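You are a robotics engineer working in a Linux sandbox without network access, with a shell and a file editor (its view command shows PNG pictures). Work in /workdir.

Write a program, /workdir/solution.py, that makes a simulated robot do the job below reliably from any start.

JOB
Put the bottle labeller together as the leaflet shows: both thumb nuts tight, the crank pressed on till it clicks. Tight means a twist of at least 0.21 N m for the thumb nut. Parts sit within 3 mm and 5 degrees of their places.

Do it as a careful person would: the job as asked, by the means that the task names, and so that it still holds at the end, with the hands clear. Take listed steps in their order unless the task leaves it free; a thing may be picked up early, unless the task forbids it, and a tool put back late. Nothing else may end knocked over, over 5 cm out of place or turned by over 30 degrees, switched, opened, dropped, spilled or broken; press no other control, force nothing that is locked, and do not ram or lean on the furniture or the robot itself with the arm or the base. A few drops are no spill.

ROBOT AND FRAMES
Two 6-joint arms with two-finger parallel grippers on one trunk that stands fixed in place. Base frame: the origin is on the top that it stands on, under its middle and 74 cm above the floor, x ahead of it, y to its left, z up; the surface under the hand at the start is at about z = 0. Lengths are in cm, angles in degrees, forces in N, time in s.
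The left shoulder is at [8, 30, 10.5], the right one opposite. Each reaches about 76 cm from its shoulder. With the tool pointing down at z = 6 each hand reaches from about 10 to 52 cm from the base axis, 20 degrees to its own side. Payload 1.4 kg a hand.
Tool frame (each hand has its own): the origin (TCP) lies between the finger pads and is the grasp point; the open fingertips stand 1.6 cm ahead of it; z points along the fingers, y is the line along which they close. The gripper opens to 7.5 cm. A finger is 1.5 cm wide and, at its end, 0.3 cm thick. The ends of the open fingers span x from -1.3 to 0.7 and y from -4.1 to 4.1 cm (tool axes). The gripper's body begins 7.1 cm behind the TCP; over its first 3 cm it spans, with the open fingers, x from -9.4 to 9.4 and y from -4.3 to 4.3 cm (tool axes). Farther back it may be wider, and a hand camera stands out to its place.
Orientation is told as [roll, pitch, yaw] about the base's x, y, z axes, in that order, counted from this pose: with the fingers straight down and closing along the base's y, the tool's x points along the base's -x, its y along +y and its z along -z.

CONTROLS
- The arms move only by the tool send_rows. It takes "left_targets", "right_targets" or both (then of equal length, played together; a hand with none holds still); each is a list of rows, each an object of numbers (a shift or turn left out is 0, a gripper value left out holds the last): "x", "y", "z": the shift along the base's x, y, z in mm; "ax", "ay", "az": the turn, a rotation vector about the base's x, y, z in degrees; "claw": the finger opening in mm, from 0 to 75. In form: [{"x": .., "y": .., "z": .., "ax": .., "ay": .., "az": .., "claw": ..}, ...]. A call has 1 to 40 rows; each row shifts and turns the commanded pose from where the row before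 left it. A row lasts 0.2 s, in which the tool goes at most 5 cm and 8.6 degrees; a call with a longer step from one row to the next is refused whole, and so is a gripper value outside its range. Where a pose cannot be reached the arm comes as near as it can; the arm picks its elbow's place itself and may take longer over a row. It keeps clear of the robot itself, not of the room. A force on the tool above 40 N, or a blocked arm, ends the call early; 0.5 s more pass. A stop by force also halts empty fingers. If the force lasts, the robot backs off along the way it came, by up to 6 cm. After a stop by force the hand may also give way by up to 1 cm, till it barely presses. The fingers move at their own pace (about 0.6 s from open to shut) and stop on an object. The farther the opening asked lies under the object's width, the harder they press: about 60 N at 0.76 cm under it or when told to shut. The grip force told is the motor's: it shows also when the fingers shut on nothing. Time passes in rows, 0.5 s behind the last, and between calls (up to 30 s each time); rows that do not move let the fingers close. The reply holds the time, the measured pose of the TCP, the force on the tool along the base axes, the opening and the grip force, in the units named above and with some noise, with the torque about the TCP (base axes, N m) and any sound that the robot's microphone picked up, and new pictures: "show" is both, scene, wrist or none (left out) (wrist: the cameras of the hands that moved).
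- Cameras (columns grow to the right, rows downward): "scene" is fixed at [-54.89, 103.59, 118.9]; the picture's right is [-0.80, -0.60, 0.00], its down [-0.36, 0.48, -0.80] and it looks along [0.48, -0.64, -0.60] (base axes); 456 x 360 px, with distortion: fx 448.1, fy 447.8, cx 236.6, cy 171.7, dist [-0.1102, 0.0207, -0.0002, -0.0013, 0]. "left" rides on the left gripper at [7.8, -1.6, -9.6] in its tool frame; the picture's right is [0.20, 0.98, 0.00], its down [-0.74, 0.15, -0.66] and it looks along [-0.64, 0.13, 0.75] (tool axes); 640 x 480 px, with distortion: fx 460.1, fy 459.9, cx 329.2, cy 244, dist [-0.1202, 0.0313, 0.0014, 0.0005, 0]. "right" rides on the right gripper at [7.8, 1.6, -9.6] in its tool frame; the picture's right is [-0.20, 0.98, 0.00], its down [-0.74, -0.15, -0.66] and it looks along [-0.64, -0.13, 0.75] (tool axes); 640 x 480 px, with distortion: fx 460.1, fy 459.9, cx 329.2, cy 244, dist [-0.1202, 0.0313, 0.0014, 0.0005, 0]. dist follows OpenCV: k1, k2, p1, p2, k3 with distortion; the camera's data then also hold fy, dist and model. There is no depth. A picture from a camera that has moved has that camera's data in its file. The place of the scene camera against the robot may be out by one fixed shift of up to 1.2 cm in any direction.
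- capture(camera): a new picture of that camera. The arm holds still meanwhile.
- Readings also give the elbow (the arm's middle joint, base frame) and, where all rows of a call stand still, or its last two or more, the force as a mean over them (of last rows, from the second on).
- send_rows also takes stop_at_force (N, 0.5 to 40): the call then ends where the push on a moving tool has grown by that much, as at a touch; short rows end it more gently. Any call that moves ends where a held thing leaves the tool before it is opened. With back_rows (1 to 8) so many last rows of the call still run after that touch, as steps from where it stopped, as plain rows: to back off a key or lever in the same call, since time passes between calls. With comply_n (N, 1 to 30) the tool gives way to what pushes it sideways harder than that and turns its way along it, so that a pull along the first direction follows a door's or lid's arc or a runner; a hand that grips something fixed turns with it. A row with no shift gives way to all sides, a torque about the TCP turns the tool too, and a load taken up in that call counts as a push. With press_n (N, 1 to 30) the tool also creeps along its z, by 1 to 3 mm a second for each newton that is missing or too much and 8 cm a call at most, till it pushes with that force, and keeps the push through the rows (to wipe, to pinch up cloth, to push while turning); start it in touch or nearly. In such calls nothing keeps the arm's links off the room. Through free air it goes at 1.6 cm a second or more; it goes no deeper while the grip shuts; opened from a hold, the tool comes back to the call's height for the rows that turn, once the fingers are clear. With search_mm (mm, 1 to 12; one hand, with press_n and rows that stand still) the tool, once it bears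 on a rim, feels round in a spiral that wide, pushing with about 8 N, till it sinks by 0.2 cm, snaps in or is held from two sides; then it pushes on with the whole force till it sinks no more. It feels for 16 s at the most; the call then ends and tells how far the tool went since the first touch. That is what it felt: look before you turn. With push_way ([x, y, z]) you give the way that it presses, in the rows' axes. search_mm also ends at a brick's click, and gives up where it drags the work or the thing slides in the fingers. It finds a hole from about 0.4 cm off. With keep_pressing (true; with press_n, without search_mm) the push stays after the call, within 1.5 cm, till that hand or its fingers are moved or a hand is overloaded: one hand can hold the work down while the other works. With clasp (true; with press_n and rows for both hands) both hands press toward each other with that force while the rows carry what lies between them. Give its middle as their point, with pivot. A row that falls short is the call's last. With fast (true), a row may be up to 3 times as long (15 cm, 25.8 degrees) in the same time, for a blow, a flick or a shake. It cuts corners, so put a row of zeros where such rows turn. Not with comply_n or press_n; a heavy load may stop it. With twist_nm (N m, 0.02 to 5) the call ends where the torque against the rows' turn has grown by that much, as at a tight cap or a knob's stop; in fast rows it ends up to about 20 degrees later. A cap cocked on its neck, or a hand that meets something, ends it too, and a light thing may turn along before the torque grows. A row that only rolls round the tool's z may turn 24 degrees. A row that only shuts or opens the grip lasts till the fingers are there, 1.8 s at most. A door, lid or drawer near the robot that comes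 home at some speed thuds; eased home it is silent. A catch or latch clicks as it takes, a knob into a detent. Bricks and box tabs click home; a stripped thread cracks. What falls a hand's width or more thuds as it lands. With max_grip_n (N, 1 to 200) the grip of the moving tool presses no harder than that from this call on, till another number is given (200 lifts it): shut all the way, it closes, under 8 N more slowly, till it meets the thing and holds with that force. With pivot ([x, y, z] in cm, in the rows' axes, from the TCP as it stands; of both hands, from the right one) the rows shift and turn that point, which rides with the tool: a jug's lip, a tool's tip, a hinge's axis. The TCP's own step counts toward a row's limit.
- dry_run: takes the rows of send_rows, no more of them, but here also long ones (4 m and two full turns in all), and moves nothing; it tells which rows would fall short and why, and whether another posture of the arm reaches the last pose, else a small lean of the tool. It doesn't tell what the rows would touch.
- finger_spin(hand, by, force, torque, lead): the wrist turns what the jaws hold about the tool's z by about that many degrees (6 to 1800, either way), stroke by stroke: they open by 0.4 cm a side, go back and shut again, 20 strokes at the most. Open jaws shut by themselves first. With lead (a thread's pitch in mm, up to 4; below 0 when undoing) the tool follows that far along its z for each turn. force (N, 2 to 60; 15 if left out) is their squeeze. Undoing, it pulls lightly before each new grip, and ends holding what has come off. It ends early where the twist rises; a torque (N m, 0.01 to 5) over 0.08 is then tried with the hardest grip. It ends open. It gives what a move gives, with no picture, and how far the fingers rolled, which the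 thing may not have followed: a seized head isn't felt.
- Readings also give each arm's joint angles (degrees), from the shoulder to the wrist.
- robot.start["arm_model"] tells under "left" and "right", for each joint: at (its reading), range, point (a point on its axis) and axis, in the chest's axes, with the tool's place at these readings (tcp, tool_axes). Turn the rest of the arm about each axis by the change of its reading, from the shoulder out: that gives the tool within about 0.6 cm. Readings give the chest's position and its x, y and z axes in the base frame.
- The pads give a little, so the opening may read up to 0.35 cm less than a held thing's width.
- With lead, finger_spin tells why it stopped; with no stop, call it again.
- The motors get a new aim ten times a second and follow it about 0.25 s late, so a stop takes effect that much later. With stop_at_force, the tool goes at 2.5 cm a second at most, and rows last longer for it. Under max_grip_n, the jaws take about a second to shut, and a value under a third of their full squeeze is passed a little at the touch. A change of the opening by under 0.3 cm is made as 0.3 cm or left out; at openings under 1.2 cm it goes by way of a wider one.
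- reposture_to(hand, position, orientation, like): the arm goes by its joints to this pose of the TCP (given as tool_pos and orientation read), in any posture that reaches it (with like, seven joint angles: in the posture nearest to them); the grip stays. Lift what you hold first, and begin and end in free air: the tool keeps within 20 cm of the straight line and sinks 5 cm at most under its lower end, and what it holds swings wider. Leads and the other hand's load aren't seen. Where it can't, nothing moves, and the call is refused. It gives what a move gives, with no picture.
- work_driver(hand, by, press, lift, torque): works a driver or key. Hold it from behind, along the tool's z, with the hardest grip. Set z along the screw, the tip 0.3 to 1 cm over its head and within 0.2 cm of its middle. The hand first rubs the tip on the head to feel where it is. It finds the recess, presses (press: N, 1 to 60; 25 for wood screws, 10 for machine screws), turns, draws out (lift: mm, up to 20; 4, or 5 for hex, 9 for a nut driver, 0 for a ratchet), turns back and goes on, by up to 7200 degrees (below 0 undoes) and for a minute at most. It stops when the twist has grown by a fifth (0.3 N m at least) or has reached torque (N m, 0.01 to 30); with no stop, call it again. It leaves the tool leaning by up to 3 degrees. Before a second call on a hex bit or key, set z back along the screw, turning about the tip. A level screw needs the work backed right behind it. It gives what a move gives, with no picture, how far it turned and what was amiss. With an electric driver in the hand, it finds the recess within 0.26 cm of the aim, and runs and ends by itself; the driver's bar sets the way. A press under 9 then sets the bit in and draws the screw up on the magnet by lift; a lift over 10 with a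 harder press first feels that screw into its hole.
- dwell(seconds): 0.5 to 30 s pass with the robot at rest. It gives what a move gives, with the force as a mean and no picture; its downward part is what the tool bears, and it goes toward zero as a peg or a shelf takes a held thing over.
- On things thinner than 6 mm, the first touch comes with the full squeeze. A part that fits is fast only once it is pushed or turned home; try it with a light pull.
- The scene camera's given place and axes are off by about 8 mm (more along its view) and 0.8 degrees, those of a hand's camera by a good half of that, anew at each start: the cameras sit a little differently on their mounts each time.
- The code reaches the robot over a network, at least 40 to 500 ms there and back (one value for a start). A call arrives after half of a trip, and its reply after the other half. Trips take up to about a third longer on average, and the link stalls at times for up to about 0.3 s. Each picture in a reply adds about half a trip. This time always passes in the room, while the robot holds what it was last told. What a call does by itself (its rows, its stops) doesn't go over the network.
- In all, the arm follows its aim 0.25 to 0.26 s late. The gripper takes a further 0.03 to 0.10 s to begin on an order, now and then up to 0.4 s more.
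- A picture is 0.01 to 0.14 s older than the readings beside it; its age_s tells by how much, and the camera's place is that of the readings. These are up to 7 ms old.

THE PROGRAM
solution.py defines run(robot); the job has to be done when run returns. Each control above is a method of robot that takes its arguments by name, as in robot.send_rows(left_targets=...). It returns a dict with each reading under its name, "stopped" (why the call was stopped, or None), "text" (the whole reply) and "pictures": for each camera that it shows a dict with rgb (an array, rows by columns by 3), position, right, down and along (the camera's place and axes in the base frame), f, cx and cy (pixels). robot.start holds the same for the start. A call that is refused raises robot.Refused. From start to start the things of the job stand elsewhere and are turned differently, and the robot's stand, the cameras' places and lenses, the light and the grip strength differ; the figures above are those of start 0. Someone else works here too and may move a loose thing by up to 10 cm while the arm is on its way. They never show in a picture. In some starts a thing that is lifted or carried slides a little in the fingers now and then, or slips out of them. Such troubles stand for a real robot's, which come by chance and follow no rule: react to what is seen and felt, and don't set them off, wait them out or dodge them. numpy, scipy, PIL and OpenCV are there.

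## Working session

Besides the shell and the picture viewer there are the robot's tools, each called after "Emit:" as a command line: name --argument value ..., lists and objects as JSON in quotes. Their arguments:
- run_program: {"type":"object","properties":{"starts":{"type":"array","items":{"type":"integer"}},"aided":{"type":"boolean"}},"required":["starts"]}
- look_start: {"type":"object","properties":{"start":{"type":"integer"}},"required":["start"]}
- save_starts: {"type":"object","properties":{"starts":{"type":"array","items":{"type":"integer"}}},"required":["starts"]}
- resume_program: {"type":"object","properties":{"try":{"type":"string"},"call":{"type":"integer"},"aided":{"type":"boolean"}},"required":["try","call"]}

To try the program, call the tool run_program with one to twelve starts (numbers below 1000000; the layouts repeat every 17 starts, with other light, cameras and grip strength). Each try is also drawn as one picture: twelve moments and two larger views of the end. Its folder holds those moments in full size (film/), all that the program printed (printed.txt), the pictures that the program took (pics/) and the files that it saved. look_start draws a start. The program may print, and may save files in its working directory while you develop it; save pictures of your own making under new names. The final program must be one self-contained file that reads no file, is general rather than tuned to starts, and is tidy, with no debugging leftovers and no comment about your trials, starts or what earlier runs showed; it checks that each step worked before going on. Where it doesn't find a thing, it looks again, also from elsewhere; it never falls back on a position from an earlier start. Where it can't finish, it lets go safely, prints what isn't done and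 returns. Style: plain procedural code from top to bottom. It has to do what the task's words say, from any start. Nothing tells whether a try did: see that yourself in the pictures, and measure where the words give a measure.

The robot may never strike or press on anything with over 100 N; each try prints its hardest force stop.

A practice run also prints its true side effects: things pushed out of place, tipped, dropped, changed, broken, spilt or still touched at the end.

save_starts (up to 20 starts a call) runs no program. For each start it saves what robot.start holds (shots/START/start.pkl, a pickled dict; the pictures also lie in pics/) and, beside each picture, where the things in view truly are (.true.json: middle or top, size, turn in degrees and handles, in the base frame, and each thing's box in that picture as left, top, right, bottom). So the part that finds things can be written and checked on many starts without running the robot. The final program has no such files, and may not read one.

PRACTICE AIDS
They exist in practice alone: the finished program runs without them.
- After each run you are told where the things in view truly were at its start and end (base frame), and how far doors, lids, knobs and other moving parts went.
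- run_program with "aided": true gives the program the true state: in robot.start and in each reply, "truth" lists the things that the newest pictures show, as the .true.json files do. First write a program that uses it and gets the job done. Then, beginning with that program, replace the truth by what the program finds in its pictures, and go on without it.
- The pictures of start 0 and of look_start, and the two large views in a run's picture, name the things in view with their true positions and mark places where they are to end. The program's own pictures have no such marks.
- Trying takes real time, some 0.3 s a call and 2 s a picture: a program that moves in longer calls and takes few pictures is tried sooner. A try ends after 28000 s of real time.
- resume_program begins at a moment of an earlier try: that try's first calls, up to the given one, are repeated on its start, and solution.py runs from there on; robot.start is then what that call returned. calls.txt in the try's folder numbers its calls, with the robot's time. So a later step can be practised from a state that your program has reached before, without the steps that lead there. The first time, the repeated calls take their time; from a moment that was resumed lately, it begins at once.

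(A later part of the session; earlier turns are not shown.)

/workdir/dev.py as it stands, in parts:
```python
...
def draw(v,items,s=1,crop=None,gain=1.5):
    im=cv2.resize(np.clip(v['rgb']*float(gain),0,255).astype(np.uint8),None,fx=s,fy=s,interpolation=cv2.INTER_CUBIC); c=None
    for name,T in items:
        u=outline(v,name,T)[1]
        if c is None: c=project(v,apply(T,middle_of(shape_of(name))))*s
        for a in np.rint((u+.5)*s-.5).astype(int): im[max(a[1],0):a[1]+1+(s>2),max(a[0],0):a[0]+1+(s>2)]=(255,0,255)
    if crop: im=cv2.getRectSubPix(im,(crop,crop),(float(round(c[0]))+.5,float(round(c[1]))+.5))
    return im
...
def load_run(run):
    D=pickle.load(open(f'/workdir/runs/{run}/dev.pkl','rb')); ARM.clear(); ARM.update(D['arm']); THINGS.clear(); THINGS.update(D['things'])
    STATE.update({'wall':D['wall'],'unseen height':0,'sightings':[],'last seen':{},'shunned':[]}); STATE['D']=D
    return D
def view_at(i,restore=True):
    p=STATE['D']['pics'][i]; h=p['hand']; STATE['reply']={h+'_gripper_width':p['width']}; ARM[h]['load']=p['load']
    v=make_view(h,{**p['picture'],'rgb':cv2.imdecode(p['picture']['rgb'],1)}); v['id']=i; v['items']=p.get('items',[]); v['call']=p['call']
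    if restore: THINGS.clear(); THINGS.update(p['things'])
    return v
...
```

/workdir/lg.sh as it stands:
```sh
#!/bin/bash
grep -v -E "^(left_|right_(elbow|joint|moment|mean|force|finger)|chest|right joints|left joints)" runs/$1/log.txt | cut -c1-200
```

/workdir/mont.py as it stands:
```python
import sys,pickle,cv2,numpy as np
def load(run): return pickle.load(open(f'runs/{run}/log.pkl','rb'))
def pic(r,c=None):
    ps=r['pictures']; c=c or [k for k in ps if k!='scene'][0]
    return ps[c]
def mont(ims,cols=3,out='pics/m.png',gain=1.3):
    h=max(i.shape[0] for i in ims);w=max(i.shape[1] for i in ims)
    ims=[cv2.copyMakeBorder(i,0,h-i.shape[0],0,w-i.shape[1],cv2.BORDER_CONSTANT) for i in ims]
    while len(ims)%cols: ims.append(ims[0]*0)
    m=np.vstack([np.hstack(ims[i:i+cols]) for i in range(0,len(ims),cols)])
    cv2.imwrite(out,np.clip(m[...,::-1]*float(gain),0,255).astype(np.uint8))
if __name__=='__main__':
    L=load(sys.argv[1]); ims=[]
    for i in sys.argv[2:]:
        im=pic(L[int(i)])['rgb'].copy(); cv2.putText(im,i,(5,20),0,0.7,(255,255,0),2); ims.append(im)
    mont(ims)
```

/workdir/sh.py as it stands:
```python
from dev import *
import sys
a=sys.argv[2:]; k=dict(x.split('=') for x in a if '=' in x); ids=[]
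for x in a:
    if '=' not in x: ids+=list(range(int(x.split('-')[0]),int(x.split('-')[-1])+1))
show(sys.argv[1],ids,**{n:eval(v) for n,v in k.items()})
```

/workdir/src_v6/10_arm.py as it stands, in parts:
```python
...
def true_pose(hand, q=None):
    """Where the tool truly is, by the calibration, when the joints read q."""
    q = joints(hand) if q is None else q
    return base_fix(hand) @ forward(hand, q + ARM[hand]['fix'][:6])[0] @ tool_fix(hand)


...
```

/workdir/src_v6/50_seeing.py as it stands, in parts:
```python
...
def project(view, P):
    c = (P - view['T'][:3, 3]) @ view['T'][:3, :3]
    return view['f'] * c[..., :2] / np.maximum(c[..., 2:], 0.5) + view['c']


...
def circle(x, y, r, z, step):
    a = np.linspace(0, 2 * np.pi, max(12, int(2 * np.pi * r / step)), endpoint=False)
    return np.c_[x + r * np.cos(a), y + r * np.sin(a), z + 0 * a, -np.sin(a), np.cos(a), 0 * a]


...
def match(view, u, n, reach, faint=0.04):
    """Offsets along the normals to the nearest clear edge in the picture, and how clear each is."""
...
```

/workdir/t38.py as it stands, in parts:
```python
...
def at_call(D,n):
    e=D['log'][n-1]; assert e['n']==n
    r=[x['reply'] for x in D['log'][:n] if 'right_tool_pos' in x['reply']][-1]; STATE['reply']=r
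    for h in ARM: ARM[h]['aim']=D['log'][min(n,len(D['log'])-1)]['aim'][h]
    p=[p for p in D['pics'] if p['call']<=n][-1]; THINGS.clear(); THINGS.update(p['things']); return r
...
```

```bash
cd /workdir; for s in 512 516 521 518 510; do echo == $s; ./lg.sh 020_start$s | grep -E " (DROP|FAILED|trouble|search|again|locate) " | grep -v "stopped on its way | None" | cut -c1-150 | awk '/DROP/{buf=""} {buf=buf"\n"$0} /FAILED/{print buf; buf=""} /no grasp was found for the crank/{print buf; buf=""}' | head -40; done
```

```text
== 512

 646   1243 DROP bridge bar at=[28.27 -30.97 11.24] up=[0.03 0.17 0.98]
 669   1294 search bridge bar score=0.68 at=[29.27 -31.32 0.49]
 675   1315 locate bridge bar score=0.79 moved=[-0.2 1.9 1.1 -2.2 -0.4 0.2] pic148
 675   1315 trouble  text=no grasp was found for the bridge bar | None
 686   1341 locate bridge bar score=0.75 moved=[-0.3 -0.0 0.8 -0.6 -0.2 0.0] pic151
 686   1341 trouble  text=no grasp was found for the bridge bar | None
 697   1366 locate bridge bar score=0.73 moved=[-0.3 0.6 -1.5 0.2 -0.1 -0.0] pic154
 697   1366 trouble  text=no grasp was found for the bridge bar | None
 708   1393 locate bridge bar score=0.83 moved=[0.2 -0.5 0.6 -0.1 -0.0 -0.2] pic157
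 708   1393 trouble  text=no grasp was found for the bridge bar | None
 712   1404 FAILED bridge bar 
== 516

 538    977 DROP press roller at=[30.50 -28.13 10.41] up=[0.02 -0.04 1.00]
 560   1022 search press roller score=0.68 at=[35.76 -31.64 2.47]
 566   1035 locate press roller score=0.65 moved=[0.1 0.2 -0.6 0.2 0.4 -0.1] pic129
 597   1102 locate press roller score=0.76 moved=[1.9 -0.5 -0.3 -0.3 -0.2 0.1] pic134
 663   1202 trouble  text=the right hand was stopped | stopped in row 9 (right hand): the arm was blocked (forearm on something outside); the commande
 690   1259 again right board share=0.75 moved=[76.0 -18.8 -0.5 0.0 -0.0 -14.9]
 690   1259 locate press roller score=0.04 moved=[14.4 4.4 0.2 1.1 -0.0 -15.7] pic142
 696   1279 locate press roller score=0.05 moved=[7.7 0.7 -0.8 1.0 0.4 30.6] pic152
 710   1306 search press roller score=0.66 at=[34.72 -22.06 2.99]
 716   1323 locate press roller score=0.73 moved=[-1.7 0.5 0.5 -0.5 -0.3 -0.6] pic162
 765   1381 locate press roller score=0.69 moved=[-1.3 0.8 0.8 0.5 0.2 0.0] pic168
 771   1395 locate bridge bar score=0.11 moved=[6.5 -9.1 1.1 0.2 3.3 -1.6] pic171
 786   1442 search bridge bar score=0.67 at=[34.10 -45.07 0.90]
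 792   1463 locate bridge bar score=0.64 moved=[-2.5 -4.2 3.4 0.1 -0.7 -0.2] pic181
 792   1463 trouble  text=no grasp was found for the bridge bar | None
 803   1492 locate bridge bar score=0.81 moved=[0.2 2.3 1.5 0.1 0.3 0.1] pic184
 803   1492 trouble  text=no grasp was found for the bridge bar | None
 815   1520 locate bridge bar score=0.82 moved=[-0.7 1.8 -0.7 0.1 0.5 -0.0] pic187
 815   1520 trouble  text=no grasp was found for the bridge bar | None
 826   1540 locate bridge bar score=0.82 moved=[1.0 -2.0 -0.5 -0.3 -0.3 -0.0] pic190
 826   1540 trouble  text=no grasp was found for the bridge bar | None
 838   1572 locate bridge bar score=0.77 moved=[-0.5 0.8 -0.1 -0.2 -2.1 0.1] pic193
 838   1572 trouble  text=no grasp was found for the bridge bar | None
 842   1582 FAILED bridge bar 
== 521

 779   1505 DROP peel plate at=[37.84 -39.49 7.92] up=[0.01 0.04 1.00]
 801   1548 search peel plate score=0.75 at=[32.18 -34.33 1.58]
 807   1565 locate peel plate score=0.60 moved=[-0.1 -0.4 -0.5 -1.5 3.0 1.1] pic179
 807   1565 trouble  text=no grasp was found for the peel plate | None
 832   1618 again deck share=0.65 moved=[0.1 -0.6 -0.7 -0.0 -0.0 -0.1]
 832   1618 locate peel plate score=0.63 moved=[-0.3 -1.8 0.0 -2.3 -2.1 -0.5] pic182
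 832   1618 trouble  text=no grasp was found for the peel plate | None
 843   1648 locate peel plate score=0.71 moved=[-1.8 3.1 0.1 4.2 -0.6 -0.8] pic192
 843   1648 trouble  text=no grasp was found for the peel plate | None
 854   1678 locate peel plate score=0.63 moved=[0.8 -1.7 2.1 -2.6 0.6 1.0] pic195
 854   1678 trouble  text=no grasp was found for the peel plate | None
 858   1692 FAILED peel plate 

1011   1957 DROP crank at=[41.07 -49.12 7.63] up=[-0.17 -0.98 0.11]
1034   2002 search crank score=0.68 at=[42.25 -51.44 2.01]
1040   2025 locate crank score=0.57 moved=[2.7 2.6 0.7 -1.3 -1.3 1.0] pic234
1072   2086 locate crank score=0.63 moved=[-0.3 -3.4 -6.6 -0.5 -12.1 0.2] pic239
1113   2155 locate crank score=0.57 moved=[-0.6 1.8 -0.3 0.6 0.7 -0.4] pic245
1149   2208 locate crank score=0.46 moved=[-2.5 -0.7 1.8 -0.1 0.1 -0.4] pic252
1155   2225 locate peel plate score=0.58 moved=[1.1 -1.8 -0.4 1.2 2.0 -0.9] pic255
1185   2278 locate peel plate score=0.59 moved=[1.0 -0.5 -2.3 1.2 1.5 1.4] pic260
1221   2329 trouble  text=the peel plate slides down beside its place | None
1238   2362 locate peel plate score=0.34 moved=[5.4 -4.3 1.1 -15.5 4.9 0.3] pic266
1253   2400 search peel plate score=0.47 at=[30.41 -33.59 1.23]
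1274   2460 search peel plate score=0.47 at=[30.41 -33.59 1.23]
1295   2518 search peel plate score=0.47 at=[30.41 -33.59 1.23]
1302   2548 locate peel plate score=0.60 moved=[-16.5 7.9 -3.6 18.2 -0.6 2.0] pic296
1307   2567 trouble  text=the peel plate is no longer where it was | None
1319   2594 locate peel plate score=0.49 moved=[1.8 -0.6 -8.0 13.4 -3.0 0.0] pic300
1319   2594 trouble  text=no grasp was found for the peel plate | None
1330   2621 locate peel plate score=0.60 moved=[-3.6 2.5 -6.0 0.7 0.2 0.0] pic303
1330   2621 trouble  text=no grasp was found for the peel plate | None
1341   2647 locate peel plate score=0.60 moved=[11.5 5.5 -1.2 9.0 5.9 2.0] pic306
1341   2647 trouble  text=no grasp was found for the peel plate | None
1345   2660 FAILED peel plate 
== 518

 509   1025 DROP guide roller 2 at=[29.92 -18.59 13.38] up=[-0.01 0.16 0.99]
 532   1074 search guide roller 2 score=0.38 at=[31.17 -27.26 -0.66]
 552   1127 search guide roller 2 score=0.45 at=[30.89 -65.44 0.96]
 573   1190 search guide roller 2 score=0.46 at=[38.95 -9.04 4.02]
 573   1190 trouble  text=the guide roller 2 was not found | None
 592   1250 search guide roller 2 score=0.36 at=[36.32 -30.33 0.47]
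 614   1316 search guide roller 2 score=0.41 at=[35.33 -61.38 0.95]
 636   1385 search guide roller 2 score=0.47 at=[52.87 12.47 0.20]
 636   1385 trouble  text=the guide roller 2 was not found | None
 656   1446 search guide roller 2 score=0.34 at=[31.34 -22.50 2.05]
 676   1497 search guide roller 2 score=0.44 at=[35.09 -61.25 1.13]
 697   1560 search guide roller 2 score=0.44 at=[35.09 -61.25 1.13]
 697   1560 trouble  text=the guide roller 2 was not found | None
 716   1618 search guide roller 2 score=0.36 at=[31.05 -30.26 0.53]
 737   1685 search guide roller 2 score=0.40 at=[52.26 -61.56 0.20]
 759   1750 search guide roller 2 score=0.50 at=[55.70 11.40 -0.76]
 759   1750 trouble  text=the guide roller 2 was not found | None
 763   1770 FAILED guide roller 2 

 786   1838 DROP press roller at=[27.26 -31.08 10.96] up=[-0.34 0.61 0.71]
 809   1891 search press roller score=0.17 at=[13.96 -28.09 -0.21]
 829   1940 search press roller score=0.18 at=[11.66 -26.77 1.66]
 851   1992 search press roller score=0.18 at=[11.66 -26.77 1.66]
 851   1992 trouble  text=the press roller was not found | None
 870   2044 search press roller score=0.17 at=[16.33 -32.11 1.82]
 891   2093 search press roller score=0.17 at=[16.33 -32.11 1.82]
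 912   2144 search press roller score=0.17 at=[16.33 -32.11 1.82]
 912   2144 trouble  text=the press roller was not found | None
 931   2191 search press roller score=0.10 at=[15.02 -31.44 1.20]
 951   2236 search press roller score=0.22 at=[15.14 -27.60 1.53]
 973   2288 search press roller score=0.22 at=[15.14 -27.60 1.53]
 973   2288 trouble  text=the press roller was not found | None
 993   2344 search press roller score=0.06 at=[16.61 -26.95 1.43]
1014   2397 search press roller score=0.17 at=[13.27 -24.33 1.27]
1036   2454 search press roller score=0.17 at=[13.27 -24.33 1.27]
1036   2454 trouble  text=the press roller was not found | None
1040   2461 FAILED press roller 
== 510

 935   2159 DROP peel plate at=[40.04 -34.45 5.05] up=[-0.05 -0.01 1.00]
 958   2211 search peel plate score=0.62 at=[34.50 -31.90 0.60]
 964   2232 locate peel plate score=0.58 moved=[0.9 1.6 -0.5 5.4 -1.4 -0.4] pic227
 997   2315 locate peel plate score=0.54 moved=[-2.0 -0.9 0.4 -1.5 -0.2 -1.1] pic232
1037   2385 locate peel plate score=0.59 moved=[-0.4 -0.1 -1.8 -0.1 0.4 -1.1] pic238
1043   2404 locate winding spool score=0.58 moved=[-1.8 -1.2 1.1 -0.0 -0.2 1.5] pic241
1091   2492 locate winding spool score=0.61 moved=[-2.4 0.6 0.4 -0.3 0.5 -1.2] pic247
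1097   2514 locate crank score=0.52 moved=[-0.1 1.0 -6.0 18.3 -4.1 0.5] pic250
1097   2514 trouble  text=no grasp was found for the crank | None

1108   2549 locate crank score=0.54 moved=[0.2 -1.8 -1.6 -1.4 1.0 0.4] pic253
1108   2549 trouble  text=no grasp was found for the crank | None

1119   2585 locate crank score=0.54 moved=[-0.9 0.2 0.5 0.4 0.0 0.2] pic256
1119   2585 trouble  text=no grasp was found for the crank | None
```

```bash
cd /workdir; ./lg.sh 020_start516 | awk '$1>=566 && $1<=700' | cut -c1-200 | grep -v follow; grep -i -A6 "side effect\|hardest" runs/020_start516/printed.txt | head; ls runs/020_start516
```

```text
 566   1035 locate press roller score=0.65 moved=[0.1 0.2 -0.6 0.2 0.4 -0.1] pic129
 566   1035 check press roller beside=6.32 over=-2.16 lean=82.05
 566   1035 plan press roller hand=right final=False costs=[0.34 0.24 1.88] tilts=[7.96 0.26] at=[33.61 -30.43 2.05]
 571   1051 approach press roller score=0.62 moved=[0.6 0.1 0.3 -0.1 -0.1 0.2] pic132
 578   1058 closed press roller width=3.08 off=[0.02 0.00 -0.07] force=49.80
 582   1070 load press roller share=0.82 count=139 all=[0.82 0.34 0.81 0.33 0.38 0.54 0.36 0.34] moved=[-0.9 -0.2 2.3 0.0 -1.0 -0.1] pic133
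 586   1075 lower  height=-0.00 sag=-0.02 miss=[0.2 0.2 0.0 -0.0 -0.1 -0.0] force=[0.40 1.00 -0.30]
 587   1076 lower  height=-0.05 sag=0.23 miss=[-0.0 0.1 0.5 -0.0 -0.1 -0.0] force=[0.60 0.20 2.60]
 597   1102 locate press roller score=0.76 moved=[1.9 -0.5 -0.3 -0.3 -0.2 0.1] pic134
 597   1102 check press roller beside=19.77 over=-2.76 lean=89.68
 597   1102 plan press roller hand=right final=True costs=[0.32 1.77 1.09] tilts=[37.68 52.00] at=[20.19 -8.06 1.52]
 603   1115 approach press roller score=0.68 moved=[0.4 0.9 1.6 0.3 0.2 -0.1] pic137
 610   1122 closed press roller width=3.02 off=[-0.10 -0.00 -0.10] force=50.00
 616   1139 load press roller share=0.34 count=124 all=[0.26 0.24 0.22 0.22 0.31 0.34 0.33 0.31] moved=[-4.2 0.0 -5.3 -0.0 -8.1 -0.0] pic138
 616   1139 deck deck share=0.65 count=410 moved=[1.1 -1.7 -0.9 0.0 0.0 -0.0] pic138
 619   1141 load press roller share=0.36 count=132 all=[0.27 0.20 0.20 0.22 0.36 0.32 0.29 0.32] moved=[-6.5 0.1 -11.1 -0.1 -16.0 -0.1] pic139
 619   1141 deck deck share=0.64 count=405 moved=[1.2 -1.9 -1.0 0.1 0.0 -0.1] pic139
 619   1141 over  miss=[6.7 11.3 -10.0 14.2 -8.3 -0.1]
 620   1142 over  miss=[1.0 1.6 -6.0 7.0 -3.9 0.0]
 621   1143 over  miss=[0.1 -0.3 -4.5 3.7 -2.2 -0.3]
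 622   1144 over  miss=[-0.0 0.8 -3.3 2.0 -0.7 0.3]
 623   1145 over  miss=[0.3 -0.2 -1.6 1.0 -0.5 -0.1]
 624   1146 lower  height=6.30 sag=0.14 miss=[0.4 -0.3 -63.0 0.9 -0.7 -0.0] force=[0.90 0.80 0.90]
 625   1147 lower  height=5.98 sag=0.12 miss=[0.4 -0.4 -59.8 0.9 -0.8 -0.1] force=[-0.10 0.30 0.40]
 626   1148 lower  height=5.38 sag=0.12 miss=[0.2 0.3 -53.8 0.9 -0.7 -0.0] force=[0.50 0.50 0.00]
 627   1149 lower  height=4.70 sag=0.03 miss=[-0.9 0.8 -47.0 1.0 -0.4 0.1] force=[0.40 1.00 0.70]
 628   1150 lower  height=4.20 sag=0.14 miss=[0.3 0.1 -42.0 0.9 -0.6 -0.0] force=[0.30 0.60 0.30]
 629   1151 lower  height=3.69 sag=0.22 miss=[-1.5 0.8 -36.9 0.8 -0.2 0.2] force=[0.00 0.20 1.50]
 630   1152 lower  height=3.38 sag=0.51 miss=[-1.9 -0.6 -33.8 -0.1 0.1 0.2] force=[0.30 0.20 2.20]
 631   1152 lower  height=3.13 sag=0.56 miss=[-2.4 -0.2 -31.3 -0.3 0.4 0.5] force=[0.90 1.00 -0.20]
 632   1154 lower  height=2.48 sag=0.50 miss=[-2.8 -0.6 -24.8 -0.2 0.4 0.2] force=[0.20 0.70 1.10]
 633   1155 lower  height=1.89 sag=0.51 miss=[-2.6 -0.5 -18.9 -0.3 0.2 0.4] force=[0.70 0.60 2.20]
 634   1156 lower  height=1.62 sag=0.55 miss=[-3.9 0.4 -16.2 -0.2 0.7 0.6] force=[1.30 -0.20 2.00]
 635   1156 lower  height=1.60 sag=0.82 miss=[-4.0 0.5 -16.0 -0.4 0.7 0.6] force=[-1.40 0.00 6.10]
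 636   1160 wiggle  radius=0.25 went=[1.1 0.3 1.7 1.2 -0.6 -0.5] force=[2.60 3.90 3.50]
 637   1161 lower  height=1.75 sag=1.26 miss=[-5.5 0.3 -17.5 -1.5 1.5 0.9] force=[-3.20 0.10 9.50]
 638   1165 wiggle  radius=0.30 went=[1.1 -0.3 0.6 0.1 -1.4 -0.0] force=[-1.70 1.00 6.90]
 639 ! {'the right forearm leant on something, up to 10 N': ''}
 639   1169 wiggle  radius=0.45 went=[0.2 -0.5 -1.0 -0.8 -0.0 0.3] force=[-0.90 1.50 6.10]
 640 ! {'the right forearm leant on something, up to 13 N': ''}
 640   1173 wiggle  radius=0.60 went=[2.2 -0.2 0.4 0.4 -0.2 0.0] force=[1.30 2.40 5.60]
 641   1178 wiggle  radius=0.45 went=[-1.4 0.0 -1.4 -0.8 0.1 0.2] force=[-0.50 1.90 5.10]
 647   1186 load press roller share=0.31 count=128 all=[0.31 0.21 0.21 0.21 0.36 0.34 0.27 0.28] moved=[-0.5 0.1 -0.1 0.0 0.4 0.1] pic140
 647   1186 deck deck share=0.66 count=425 moved=[0.2 -2.5 -1.4 0.1 0.2 -0.4] pic140
 650   1188 load press roller share=0.40 count=135 all=[0.30 0.21 0.22 0.19 0.40 0.32 0.28 0.31] moved=[-2.1 -0.2 -12.1 -0.0 -16.6 -0.0] pic141
 650   1188 deck deck share=0.68 count=421 moved=[0.3 -2.3 -1.2 0.1 0.3 -0.4] pic141
 650   1188 over  miss=[6.3 10.3 -10.8 14.7 -8.6 -0.1]
 651   1190 over  miss=[1.4 3.0 -7.7 7.1 -4.6 -0.2]
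 652   1190 over  miss=[1.3 -0.2 -4.1 3.5 -2.1 -0.1]
 653   1191 over  miss=[1.7 -1.6 -2.5 1.4 -1.4 -0.2]
 654   1192 over  miss=[-0.4 -0.6 -3.0 0.8 -0.4 -0.5]
 655   1193 over  miss=[-0.6 0.1 -2.5 0.3 0.1 0.1]
 657   1194 lower  height=6.28 sag=0.11 miss=[-0.1 0.0 -62.8 0.1 0.1 -0.0] force=[-0.90 1.30 -0.10]
 658   1196 lower  height=6.03 sag=0.16 miss=[-0.5 0.1 -60.3 0.1 0.1 0.0] force=[0.70 0.10 0.40]
 659   1196 lower  height=5.71 sag=0.14 miss=[-0.7 -0.3 -57.1 0.2 0.2 -0.2] force=[0.80 0.90 0.50]
 660 ! {'the right forearm leant on something, up to 6 N': ''}
 660   1197 lower  height=5.23 sag=0.26 miss=[-1.2 0.4 -52.3 0.1 0.1 -0.1] force=[0.00 1.50 0.70]
 661 ! {'the right forearm leant on something, up to 15 N': ''}
 661   1198 lower  height=5.19 sag=0.82 miss=[-1.1 0.6 -51.9 0.2 0.2 -0.1] force=[1.20 1.90 2.90]
 662 ! {'the right forearm leant on something, up to 21 N': ''}
 662   1199 lower  height=5.15 sag=1.08 miss=[-1.1 0.3 -51.5 0.1 0.1 -0.1] force=[0.10 2.40 4.90]
 663 ! {'stopped': 'stopped in row 9 (right hand): the arm was blocked (forearm on something outside); the commanded pose is now the measured one', 'the right forearm leant on something, up to 28 N': 
 663   1202 trouble  text=the right hand was stopped | stopped in row 9 (right hand): the arm was blocked (forearm on something outside); the commanded pose is now the measured one
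 664 ! {'the right forearm leant on something, up to 7 N': '', 'stops so far': 1}
 665 ! {'the right forearm leant on something, up to 5 N': '', 'stops so far': 1}
 666 ! {'stops so far': 1}
 667 ! {'stops so far': 1}
 667   1208 mount press roller real=928.53
 668 ! {'stops so far': 1}
 669 ! {'stops so far': 1}
 670 ! {'stops so far': 1}
 672 ! {'stops so far': 1}
 674 ! {'stops so far': 1}
 676 ! {'stops so far': 1}
 678 ! {'stops so far': 1}
 680 ! {'stops so far': 1}
 682 ! {'stops so far': 1}
 684 ! {'stops so far': 1}
 686 ! {'stops so far': 1}
 688 ! {'stops so far': 1}
 689 ! {'stops so far': 1}
 690   1259 again right board share=0.75 moved=[76.0 -18.8 -0.5 0.0 -0.0 -14.9]
 690   1259 pinned press roller free=0.04 score=0.02 off=[1.46 4.09 0.00]
 690   1259 locate press roller score=0.04 moved=[14.4 4.4 0.2 1.1 -0.0 -15.7] pic142
 691 ! {'stops so far': 1}
 693 ! {'stops so far': 1}
 695 ! {'stops so far': 1}
 696   1279 pinned press roller free=0.05 score=0.02 off=[0.81 3.99 0.00]
 696   1279 locate press roller score=0.05 moved=[7.7 0.7 -0.8 1.0 0.4 30.6] pic152
 697 ! {'stops so far': 1}
 699 ! {'stops so far': 1}
calls.txt
dev.pkl
film
film.png
log.txt
pics
printed.txt
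solution.py
```

```bash
cd /workdir; python sh.py 020_start516 137-141 cols=3 s=1 ; python t38.py 020_start516 right 619 635 639 660 662
```

```text
wall -61.31107516740915
619 capture q [-31. -17. 140.  58. -49.  92.] aim [-32. -17. 142.  56. -51.  92.] tcp [ 29.3 -26.2  13.3] z [ 0.39  0.68 -0.62] F [0.7, 0.9, 0.2] {'deck': 3.8}
    links [[1.1, -27.1, 35.7], [21.5, -39.2, 27.4], [21.4, -39.1, 20.0]] cam [ 29.3 -29.3  24.4]
635 send_rows q [-35.   4. 152.  34. -66.  82.] aim [-35.   7. 153.  32. -66.  81.] tcp [ 29.7 -26.2   7.6] z [ 0.48  0.8  -0.36] F [-1.4, 0.0, 6.1] {'deck': 0.6, 'right board': 0.2, 'holders': 1.2, 'bridge bar': 0.3, 'table': 1.0, 'motors things': 3.6}
    links [[9.3, -32.3, 36.8], [21.9, -40.9, 16.8], [20.8, -40.2, 9.5]] cam [ 28.  -32.   17.5]
639 send_rows q [-35.   5. 152.  32. -67.  81.] aim [-35.   8. 153.  31. -66.  81.] tcp [ 29.8 -26.3   7.7] z [ 0.49  0.8  -0.34] F [-0.9, 1.5, 6.1] {'deck': 0.4, 'right board': 0.1, 'holders': 0.9, 'bridge bar': 0.2, 'table': 0.8, 'motors things': 1.1}
    links [[9.6, -32.5, 36.8], [21.9, -41.0, 16.5], [20.8, -40.3, 9.2]] cam [ 27.7 -32.1  17.5]
660 send_rows q [-35.  18. 146.  57. -80.  52.] aim [-35.  21. 146.  59. -81.  48.] tcp [ 29.3 -26.2  11.1] z [ 0.5   0.86 -0.1 ] F [0.0, 1.5, 0.7] {'deck': 1.7, 'right board': 1.3, 'holders': 1.3, 'bridge bar': 1.7, 'table': 2.1, 'motors things': -2.9}
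    links [[14.3, -35.7, 35.7], [24.6, -42.9, 13.8], [20.6, -40.1, 8.2]] cam [ 26.5 -34.1  19. ]
662 send_rows q [-35.  18. 146.  57. -80.  52.] aim [-35.  23. 147.  56. -81.  48.] tcp [ 29.3 -26.2  11. ] z [ 0.51  0.86 -0.1 ] F [0.1, 2.4, 4.9] {'deck': 1.6, 'right board': 1.2, 'holders': 1.2, 'bridge bar': 1.6, 'table': 2.0, 'motors things': -3.0}
    links [[14.3, -35.7, 35.6], [24.5, -42.8, 13.7], [20.6, -40.1, 8.1]] cam [ 26.5 -34.1  18.9]
```

View /workdir/pics/m.png

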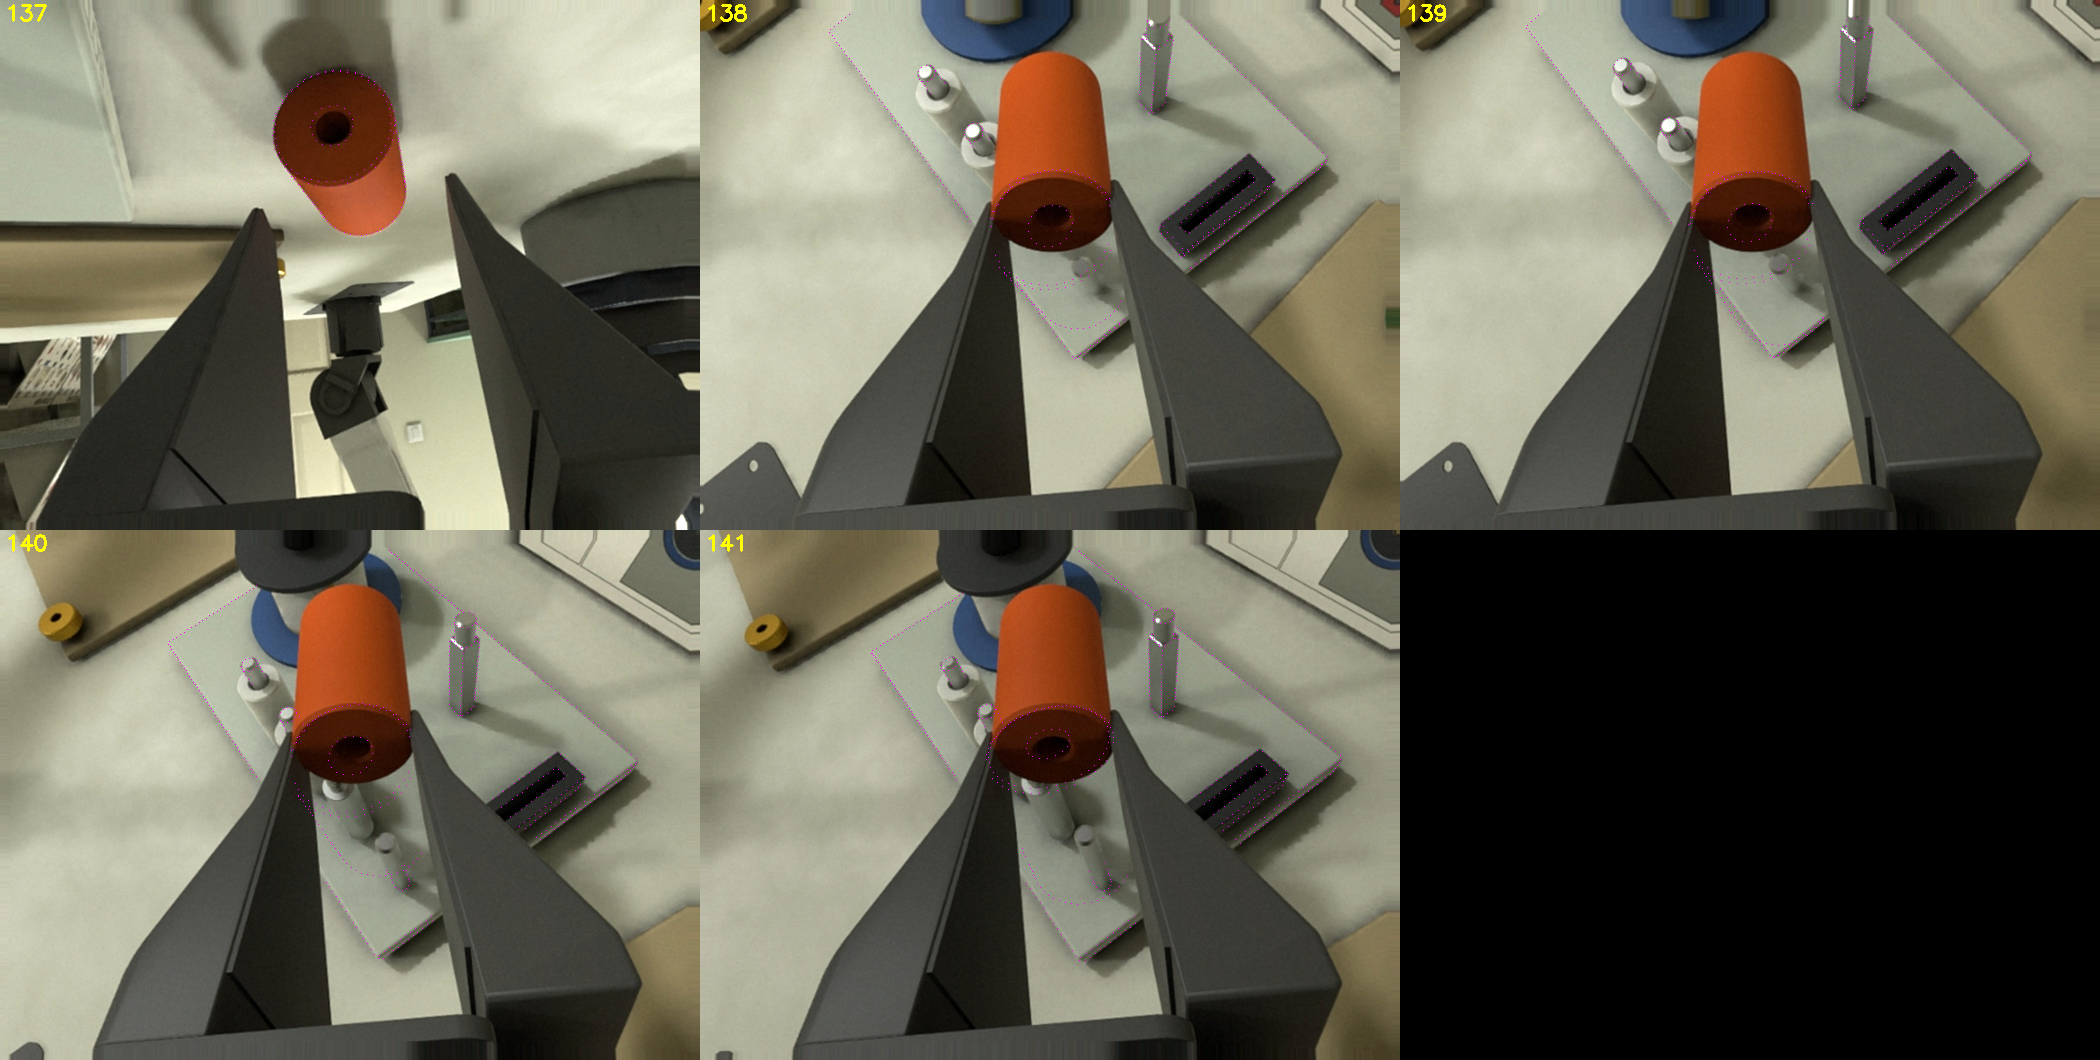

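```bash
cd /workdir; cat > t63.py <<'E'
from t38 import *
D=load_run('020_start516')
for n in range(603,617):
    e=D['log'][n-1]; r=e['reply']
    if 'truth' in r and e['control']=='capture':
        for t in r['truth']:
            if 'press' in t.get('name',''): print(n,{k:v for k,v in t.items() if k!='box'})
    if e['control']=='capture': continue
    at_call(D,n); T=true_pose('right'); print(n,len(e['args']['right_targets']),T[:3,3].round(1),'z',T[:3,2].round(2),'x',T[:3,0].round(2),r['right_force'],r['right_gripper_width'],r['right_finger_force'])
p=D['pics'][137]; print(p['items'][0][1].round(2)); print(D['pics'][138]['load']['pose'].round(2))
E
python t63.py; ./lg.sh 020_start516 | awk '$1>=597 && $1<=616' | cut -c1-200
```

```text
603 {'name': 'press roller', 'centre': [20.1, -7.8, 1.6], 'size': [3.2, 3.2, 5.0], 'yaw': -150.0, 'tilt': 90, 'foot_top_z': [-0.6, 3.9]}
604 1 [21.2 -9.7  4.4] z [-0.31  0.53 -0.79] x [ 0.39 -0.68 -0.62] [-0.5, 0.6, 1.5] 5.0 0.2
605 2 [21.3 -9.7  3.9] z [-0.31  0.53 -0.79] x [ 0.39 -0.68 -0.62] [-0.1, 0.7, 0.8] 5.0 0.1
606 2 [21.2 -9.7  3.2] z [-0.3   0.54 -0.79] x [ 0.39 -0.68 -0.62] [0.4, 0.2, 1.1] 5.0 0.1
607 1 [21.3 -9.7  2.8] z [-0.31  0.53 -0.79] x [ 0.39 -0.68 -0.62] [-0.9, 0.2, 1.5] 5.0 0.1
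608 1 [21.2 -9.7  2.4] z [-0.31  0.53 -0.79] x [ 0.39 -0.68 -0.62] [0.3, -0.7, 1.1] 5.0 0.2
609 1 [21.2 -9.7  2.3] z [-0.31  0.53 -0.79] x [ 0.39 -0.68 -0.62] [-0.5, 0.6, 0.9] 5.0 0.1
610 5 [21.2 -9.7  2.2] z [-0.31  0.53 -0.79] x [ 0.39 -0.69 -0.62] [-1.2, -1.0, 1.5] 3.02 50.0
611 10 [ 21.  -10.    7.1] z [-0.32  0.52 -0.79] x [ 0.38 -0.69 -0.61] [0.0, -0.2, -1.5] 3.02 49.4
612 40 [ 25.7 -20.8  15.2] z [ 0.32  0.69 -0.65] x [-0.57  0.69  0.46] [0.3, 0.4, -0.5] 3.0 48.5
613 16 [ 29.1 -25.8  14.3] z [ 0.38  0.68 -0.62] x [0.31 0.54 0.78] [-0.4, 0.9, -0.7] 3.0 48.9
614 1 [ 29.3 -26.1  14.2] z [ 0.39  0.68 -0.62] x [0.31 0.54 0.78] [0.7, -1.2, 1.0] 3.0 49.0
615 1 [ 29.3 -26.1  13.7] z [ 0.4   0.67 -0.62] x [0.31 0.54 0.78] [0.8, -1.3, 0.2] 3.0 48.9
616 {'name': 'press roller', 'centre': [30.8, -23.1, 12.3], 'size': [3.2, 3.2, 5.0], 'yaw': -55.0, 'tilt': 113, 'foot_top_z': [9.3, 15.4]}
[[ -0.    -0.87  -0.5   21.48]
 [ -0.    -0.5    0.87 -10.14]
 [ -1.     0.     0.     1.68]
 [  0.     0.     0.     1.  ]]
[[-0.62  0.    0.79 -3.25]
 [ 0.    1.    0.    0.  ]
 [-0.79  0.   -0.62  3.17]
 [ 0.    0.    0.    1.  ]]
 597   1102 follow deck share=0.56 count=666 moved=[0.6 0.8 0.7 0.0 0.0 -0.4]
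 597   1102 locate press roller score=0.76 moved=[1.9 -0.5 -0.3 -0.3 -0.2 0.1] pic134
 597   1102 check press roller beside=19.77 over=-2.76 lean=89.68
 597   1102 plan press roller hand=right final=True costs=[0.32 1.77 1.09] tilts=[37.68 52.00] at=[20.19 -8.06 1.52]
 603   1115 approach press roller score=0.68 moved=[0.4 0.9 1.6 0.3 0.2 -0.1] pic137
 610   1122 closed press roller width=3.02 off=[-0.10 -0.00 -0.10] force=50.00
 616   1139 load press roller share=0.34 count=124 all=[0.26 0.24 0.22 0.22 0.31 0.34 0.33 0.31] moved=[-4.2 0.0 -5.3 -0.0 -8.1 -0.0] pic138
 616   1139 deck deck share=0.65 count=410 moved=[1.1 -1.7 -0.9 0.0 0.0 -0.0] pic138
```

```bash
cd /workdir; cat > t64.py <<'E'
import glob,re,numpy as np,collections
S=collections.defaultdict(list)
for f in sorted(glob.glob('runs/01[7-9]_*/log.txt')+glob.glob('runs/020_*/log.txt')):
    for l in open(f):
        m=re.match(r'\s*(\d+)\s+\d+ load (.*?) share=([\d.]+) count=(\d+) .*moved=\[(.*?)\] pic(\d+)',l)
        if m:
            mv=np.array(m[5].split(),float); S[m[2].rstrip(' 12')].append((float(m[3]),int(m[4]),f[5:17],int(m[6]),mv))
for k,v in S.items():
    s=np.array([x[0] for x in v]); print(k,len(v),np.percentile(s,[0,2,10,50,90]).round(2))
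    for x in v:
        if x[0]<0.45 or abs(x[4][4])>7 or np.linalg.norm(x[4][:3])>7: print('     ',x)
E
python t64.py
```

```text
reel plate 60 [0.44 0.5  0.68 0.71 0.74]
      (0.44, 281, '017_start315', 32, array([-0. , -0.1, -0.3,  0.2, -0. , -0.1]))
label reel 58 [0.39 0.45 0.62 0.67 0.73]
      (0.39, 277, '017_start315', 47, array([-2.9, -0.8,  2.6,  0.1, -5.7, -0.1]))
      (0.44, 279, '017_start315', 48, array([ 1. , -0.5, -1.1, -0.4,  1.7,  0.2]))
reel cover 58 [0.48 0.7  0.71 0.73 0.76]
thumb nut 175 [0.45 0.5  0.56 0.76 0.84]
      (0.64, 63, '017_start307', 118, array([ 0.8,  0.2, -0.6,  0. ,  7.2, -0. ]))
      (0.59, 63, '017_start307', 123, array([ 1. , -0.2, -0.7, -0. ,  7.4,  0. ]))
      (0.59, 63, '017_start307', 130, array([ 1.1, -0.1, -0.5, -0. ,  7.4,  0. ]))
      (0.57, 63, '017_start308', 63, array([-2.1,  0. , -0.4, -0. , -7.5,  0. ]))
      (0.64, 63, '017_start308', 117, array([ 1.6,  0. , -0.1, -0. ,  7.3,  0. ]))
      (0.68, 62, '017_start312', 109, array([ 2.4, -0.1,  0.5,  0. ,  8.6, -0. ]))
      (0.59, 64, '017_start314', 63, array([-2.1,  0.2, -0.8,  0. , -8.3, -0. ]))
      (0.56, 60, '017_start314', 64, array([ 3.4,  0. ,  0.3,  0. , 15.4, -0. ]))
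      (0.64, 65, '017_start316', 173, array([ 2. , -0.1, -0.2, -0. ,  7.1,  0. ]))
      (0.64, 63, '017_start316', 178, array([ 1.9, -0. , -0.2,  0. ,  7.2, -0. ]))
      (0.64, 62, '017_start316', 183, array([ 1.8, -0.2, -0.4, -0. ,  7.4,  0. ]))
      (0.64, 62, '017_start316', 193, array([ 1.7, -0.2, -0.6, -0. ,  7.4,  0. ]))
      (0.62, 63, '017_start316', 218, array([ 1.9, -0.2, -0.3, -0. ,  7.4,  0. ]))
      (0.56, 63, '017_start316', 245, array([ 1.6, -0. , -0.8, -0. ,  7.7,  0. ]))
      (0.53, 63, '017_start316', 250, array([ 1.6, -0.1, -0.5,  0. ,  8.1, -0. ]))
      (0.58, 62, '017_start316', 255, array([ 1.4,  0.3, -0.5,  0.1,  8. , -0. ]))
      (0.58, 63, '017_start316', 272, array([ 1.8, -0.1, -0.7, -0. ,  7.4, -0. ]))
      (0.49, 96, '019_start415', 135, array([ 2.3,  0.3, -1.9,  0. , 17.9, -0. ]))
guide roller 121 [0.36 0.47 0.55 0.69 0.81]
      (0.69, 70, '017_start316', 110, array([ 6.5, -0.6,  7.1,  0.1, 11. ,  0.1]))
      (0.53, 76, '019_start418', 89, array([ 4. , -0. ,  4.8,  0. ,  8.2,  0. ]))
      (0.36, 115, '020_start521', 95, array([-1.2,  0.2, -0.6,  0. , -1.6,  0.1]))
press roller 64 [0.31 0.35 0.56 0.81 0.85]
      (0.41, 140, '019_start423', 94, array([ 0.9,  0.4,  0.5,  0.1, -0.5,  0.2]))
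      (0.34, 124, '020_start516', 138, array([-4.2,  0. , -5.3, -0. , -8.1, -0. ]))
      (0.36, 132, '020_start516', 139, array([ -6.5,   0.1, -11.1,  -0.1, -16. ,  -0.1]))
      (0.31, 128, '020_start516', 140, array([-0.5,  0.1, -0.1,  0. ,  0.4,  0.1]))
      (0.4, 135, '020_start516', 141, array([ -2.1,  -0.2, -12.1,  -0. , -16.6,  -0. ]))
bridge bar 54 [0.66 0.66 0.69 0.75 0.79]
peel plate 61 [0.5  0.52 0.63 0.72 0.82]
winding spool 57 [0.54 0.58 0.66 0.72 0.76]
crank 160 [0.35 0.4  0.46 0.62 0.69]
      (0.41, 109, '017_start311', 147, array([ 1.6,  0. ,  2.1, -0.1,  6. , -0. ]))
      (0.63, 135, '019_start408', 181, array([ 0.9,  0.6,  1.7,  0.3, -8.2, -0. ]))
      (0.38, 133, '019_start420', 163, array([-0. ,  0.1,  0.1, -0.1,  0.8,  0.2]))
      (0.4, 132, '019_start420', 164, array([ 0.4,  0.2, -0.4, -0.2,  1.5,  0.1]))
      (0.41, 132, '019_start420', 165, array([ 0.1,  0.1,  0. , -0. ,  0.9,  0.1]))
      (0.46, 124, '019_start422', 169, array([ 2.4,  0.5, -0. , -0.1, 16.2, -0. ]))
      (0.36, 138, '019_start424', 175, array([-0.1,  0.6,  0.5, -0.2,  0.2,  0.2]))
      (0.41, 137, '019_start424', 176, array([ 0.1,  0.4, -0.2, -0. ,  0.1, -0.1]))
      (0.42, 120, '019_start424', 177, array([ 2.8,  0.2, -0.4, -0.1, 17.1,  0.1]))
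      (0.44, 140, '019_start424', 184, array([ 0.1,  0.1, -0.2,  0.1, -0.1, -0.3]))
      (0.35, 92, '020_start515', 215, array([0.6, 0. , 0.6, 0. , 0.3, 0. ]))
      (0.4, 92, '020_start515', 216, array([ 1.9,  0. ,  3.2, -0.1,  7.4,  0.2]))
      (0.42, 127, '020_start523', 241, array([ 0.3,  0.4, -0.2, -0.1, -0.4, -0.1]))
      (0.41, 128, '020_start523', 242, array([-0.1,  0.5, -0.1, -0.3, -0.5,  0.1]))
```

```bash
cd /workdir; cat > t65.py <<'E'
from dev import *
ims=[]
for run,ids in (('020_start512',(148,149)),('020_start516',(184,185)),('020_start523',None),('020_start521',(179,180))):
    D=load_run(run)
    if ids is None: 
        i=[i for i,p in enumerate(D['pics']) if p['call']<=663][-3]; ids=(i,i+1)
    for i in ids:
        v=view_at(i); it=view_at(ids[0])['items']; v=view_at(i); im=draw(v,it,1,420,1.4); cv2.putText(im,run[-3:]+' %d'%i,(5,20),0,.7,(255,255,0),2); ims.append(im)
    print(run,it[0][0],it[0][1].round(2)[:3].tolist())
mont(ims,4,gain=1)
E
python t65.py
```

```text
020_start512 bridge bar [[-0.19, -0.98, 0.01, 29.25], [0.95, -0.18, 0.25, -31.14], [-0.24, 0.05, 0.97, 0.6]]
020_start516 bridge bar [[-0.9, -0.11, 0.42, 33.87], [0.1, -0.99, -0.05, -45.26], [0.42, -0.0, 0.91, 1.39]]
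020_start523 bridge bar [[0.77, -0.55, 0.32, 25.86], [0.51, 0.83, 0.2, -44.35], [-0.38, 0.01, 0.93, 1.31]]
020_start521 peel plate [[-0.01, 0.04, -1.0, 32.17], [-0.97, -0.23, -0.0, -34.32], [-0.23, 0.97, 0.05, 1.38]]
```

View /workdir/pics/m.png

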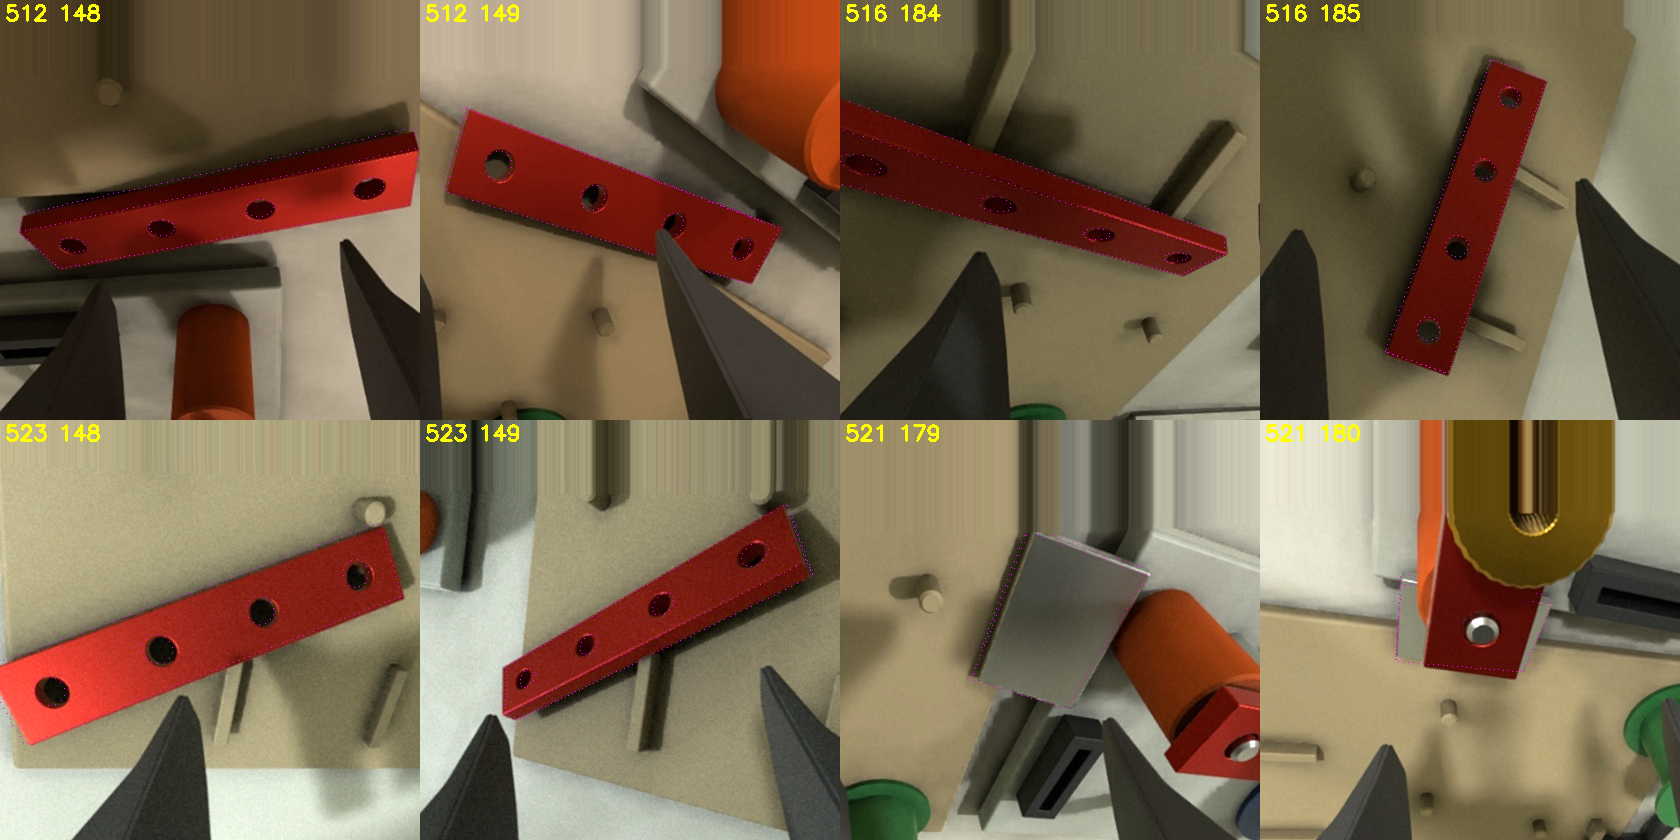

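```bash
cd /workdir; cat > t66.py <<'E'
from dev import *
D=load_run('020_start518')
for n in (516,520,528,545,580,590,805,825):
  for e in D['log'][n:n+2]:
    if e['control']=='capture':
        for t in e['reply'].get('truth',[]):
            if 'roller' in t['name'] and t['centre'][2]<3: print(e['n'],{k:v for k,v in t.items() if k!='box'})
ids=[i for i,p in enumerate(D['pics']) if 509<p['call']<=552]; print(ids)
ims=[]
for i in ids[:12]:
    v=view_at(i); im=draw(v,[],1,None,1.2); u=project(v,np.array([20.8,-28.8,1.1])); cv2.circle(im,(int(u[0]),int(u[1])),55,(255,0,255),1); im=cv2.resize(im,None,fx=.6,fy=.6,interpolation=cv2.INTER_AREA); cv2.putText(im,str(i),(5,20),0,.7,(255,255,0),2); ims.append(im)
mont(ims,4,gain=1)
E
python t66.py
```

```text
521 {'name': 'press roller', 'centre': [16.9, -49.8, 1.5], 'size': [3.2, 3.2, 5.0], 'yaw': -84.0, 'tilt': 90, 'foot_top_z': [-0.4, 3.5]}
530 {'name': 'press roller', 'centre': [16.9, -49.8, 1.5], 'size': [3.2, 3.2, 5.0], 'yaw': -84.0, 'tilt': 90, 'foot_top_z': [-0.4, 3.5]}
546 {'name': 'press roller', 'centre': [16.9, -49.8, 1.5], 'size': [3.2, 3.2, 5.0], 'yaw': -84.0, 'tilt': 90, 'foot_top_z': [-0.4, 3.5]}
582 {'name': 'press roller', 'centre': [16.9, -49.8, 1.5], 'size': [3.2, 3.2, 5.0], 'yaw': -84.0, 'tilt': 90, 'foot_top_z': [-0.4, 3.5]}
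592 {'name': 'press roller', 'centre': [16.9, -49.8, 1.5], 'size': [3.2, 3.2, 5.0], 'yaw': -84.0, 'tilt': 90, 'foot_top_z': [-0.4, 3.5]}
807 {'name': 'guide roller', 'centre': [20.8, -28.8, 1.1], 'size': [2.2, 2.2, 5.0], 'yaw': 112.0, 'tilt': 90, 'foot_top_z': [-0.3, 2.6]}
807 {'name': 'press roller', 'centre': [11.0, -28.2, 1.5], 'size': [3.2, 3.2, 5.0], 'yaw': -180.0, 'tilt': 90, 'foot_top_z': [-0.4, 3.5]}
827 {'name': 'guide roller', 'centre': [20.8, -28.8, 1.1], 'size': [2.2, 2.2, 5.0], 'yaw': 112.0, 'tilt': 90, 'foot_top_z': [-0.3, 2.6]}
827 {'name': 'press roller', 'centre': [11.0, -28.2, 1.5], 'size': [3.2, 3.2, 5.0], 'yaw': -180.0, 'tilt': 90, 'foot_top_z': [-0.4, 3.5]}
[120, 121, 122, 123, 124, 125, 126, 127, 128, 129, 130, 131, 132, 133, 134, 135, 136]
```

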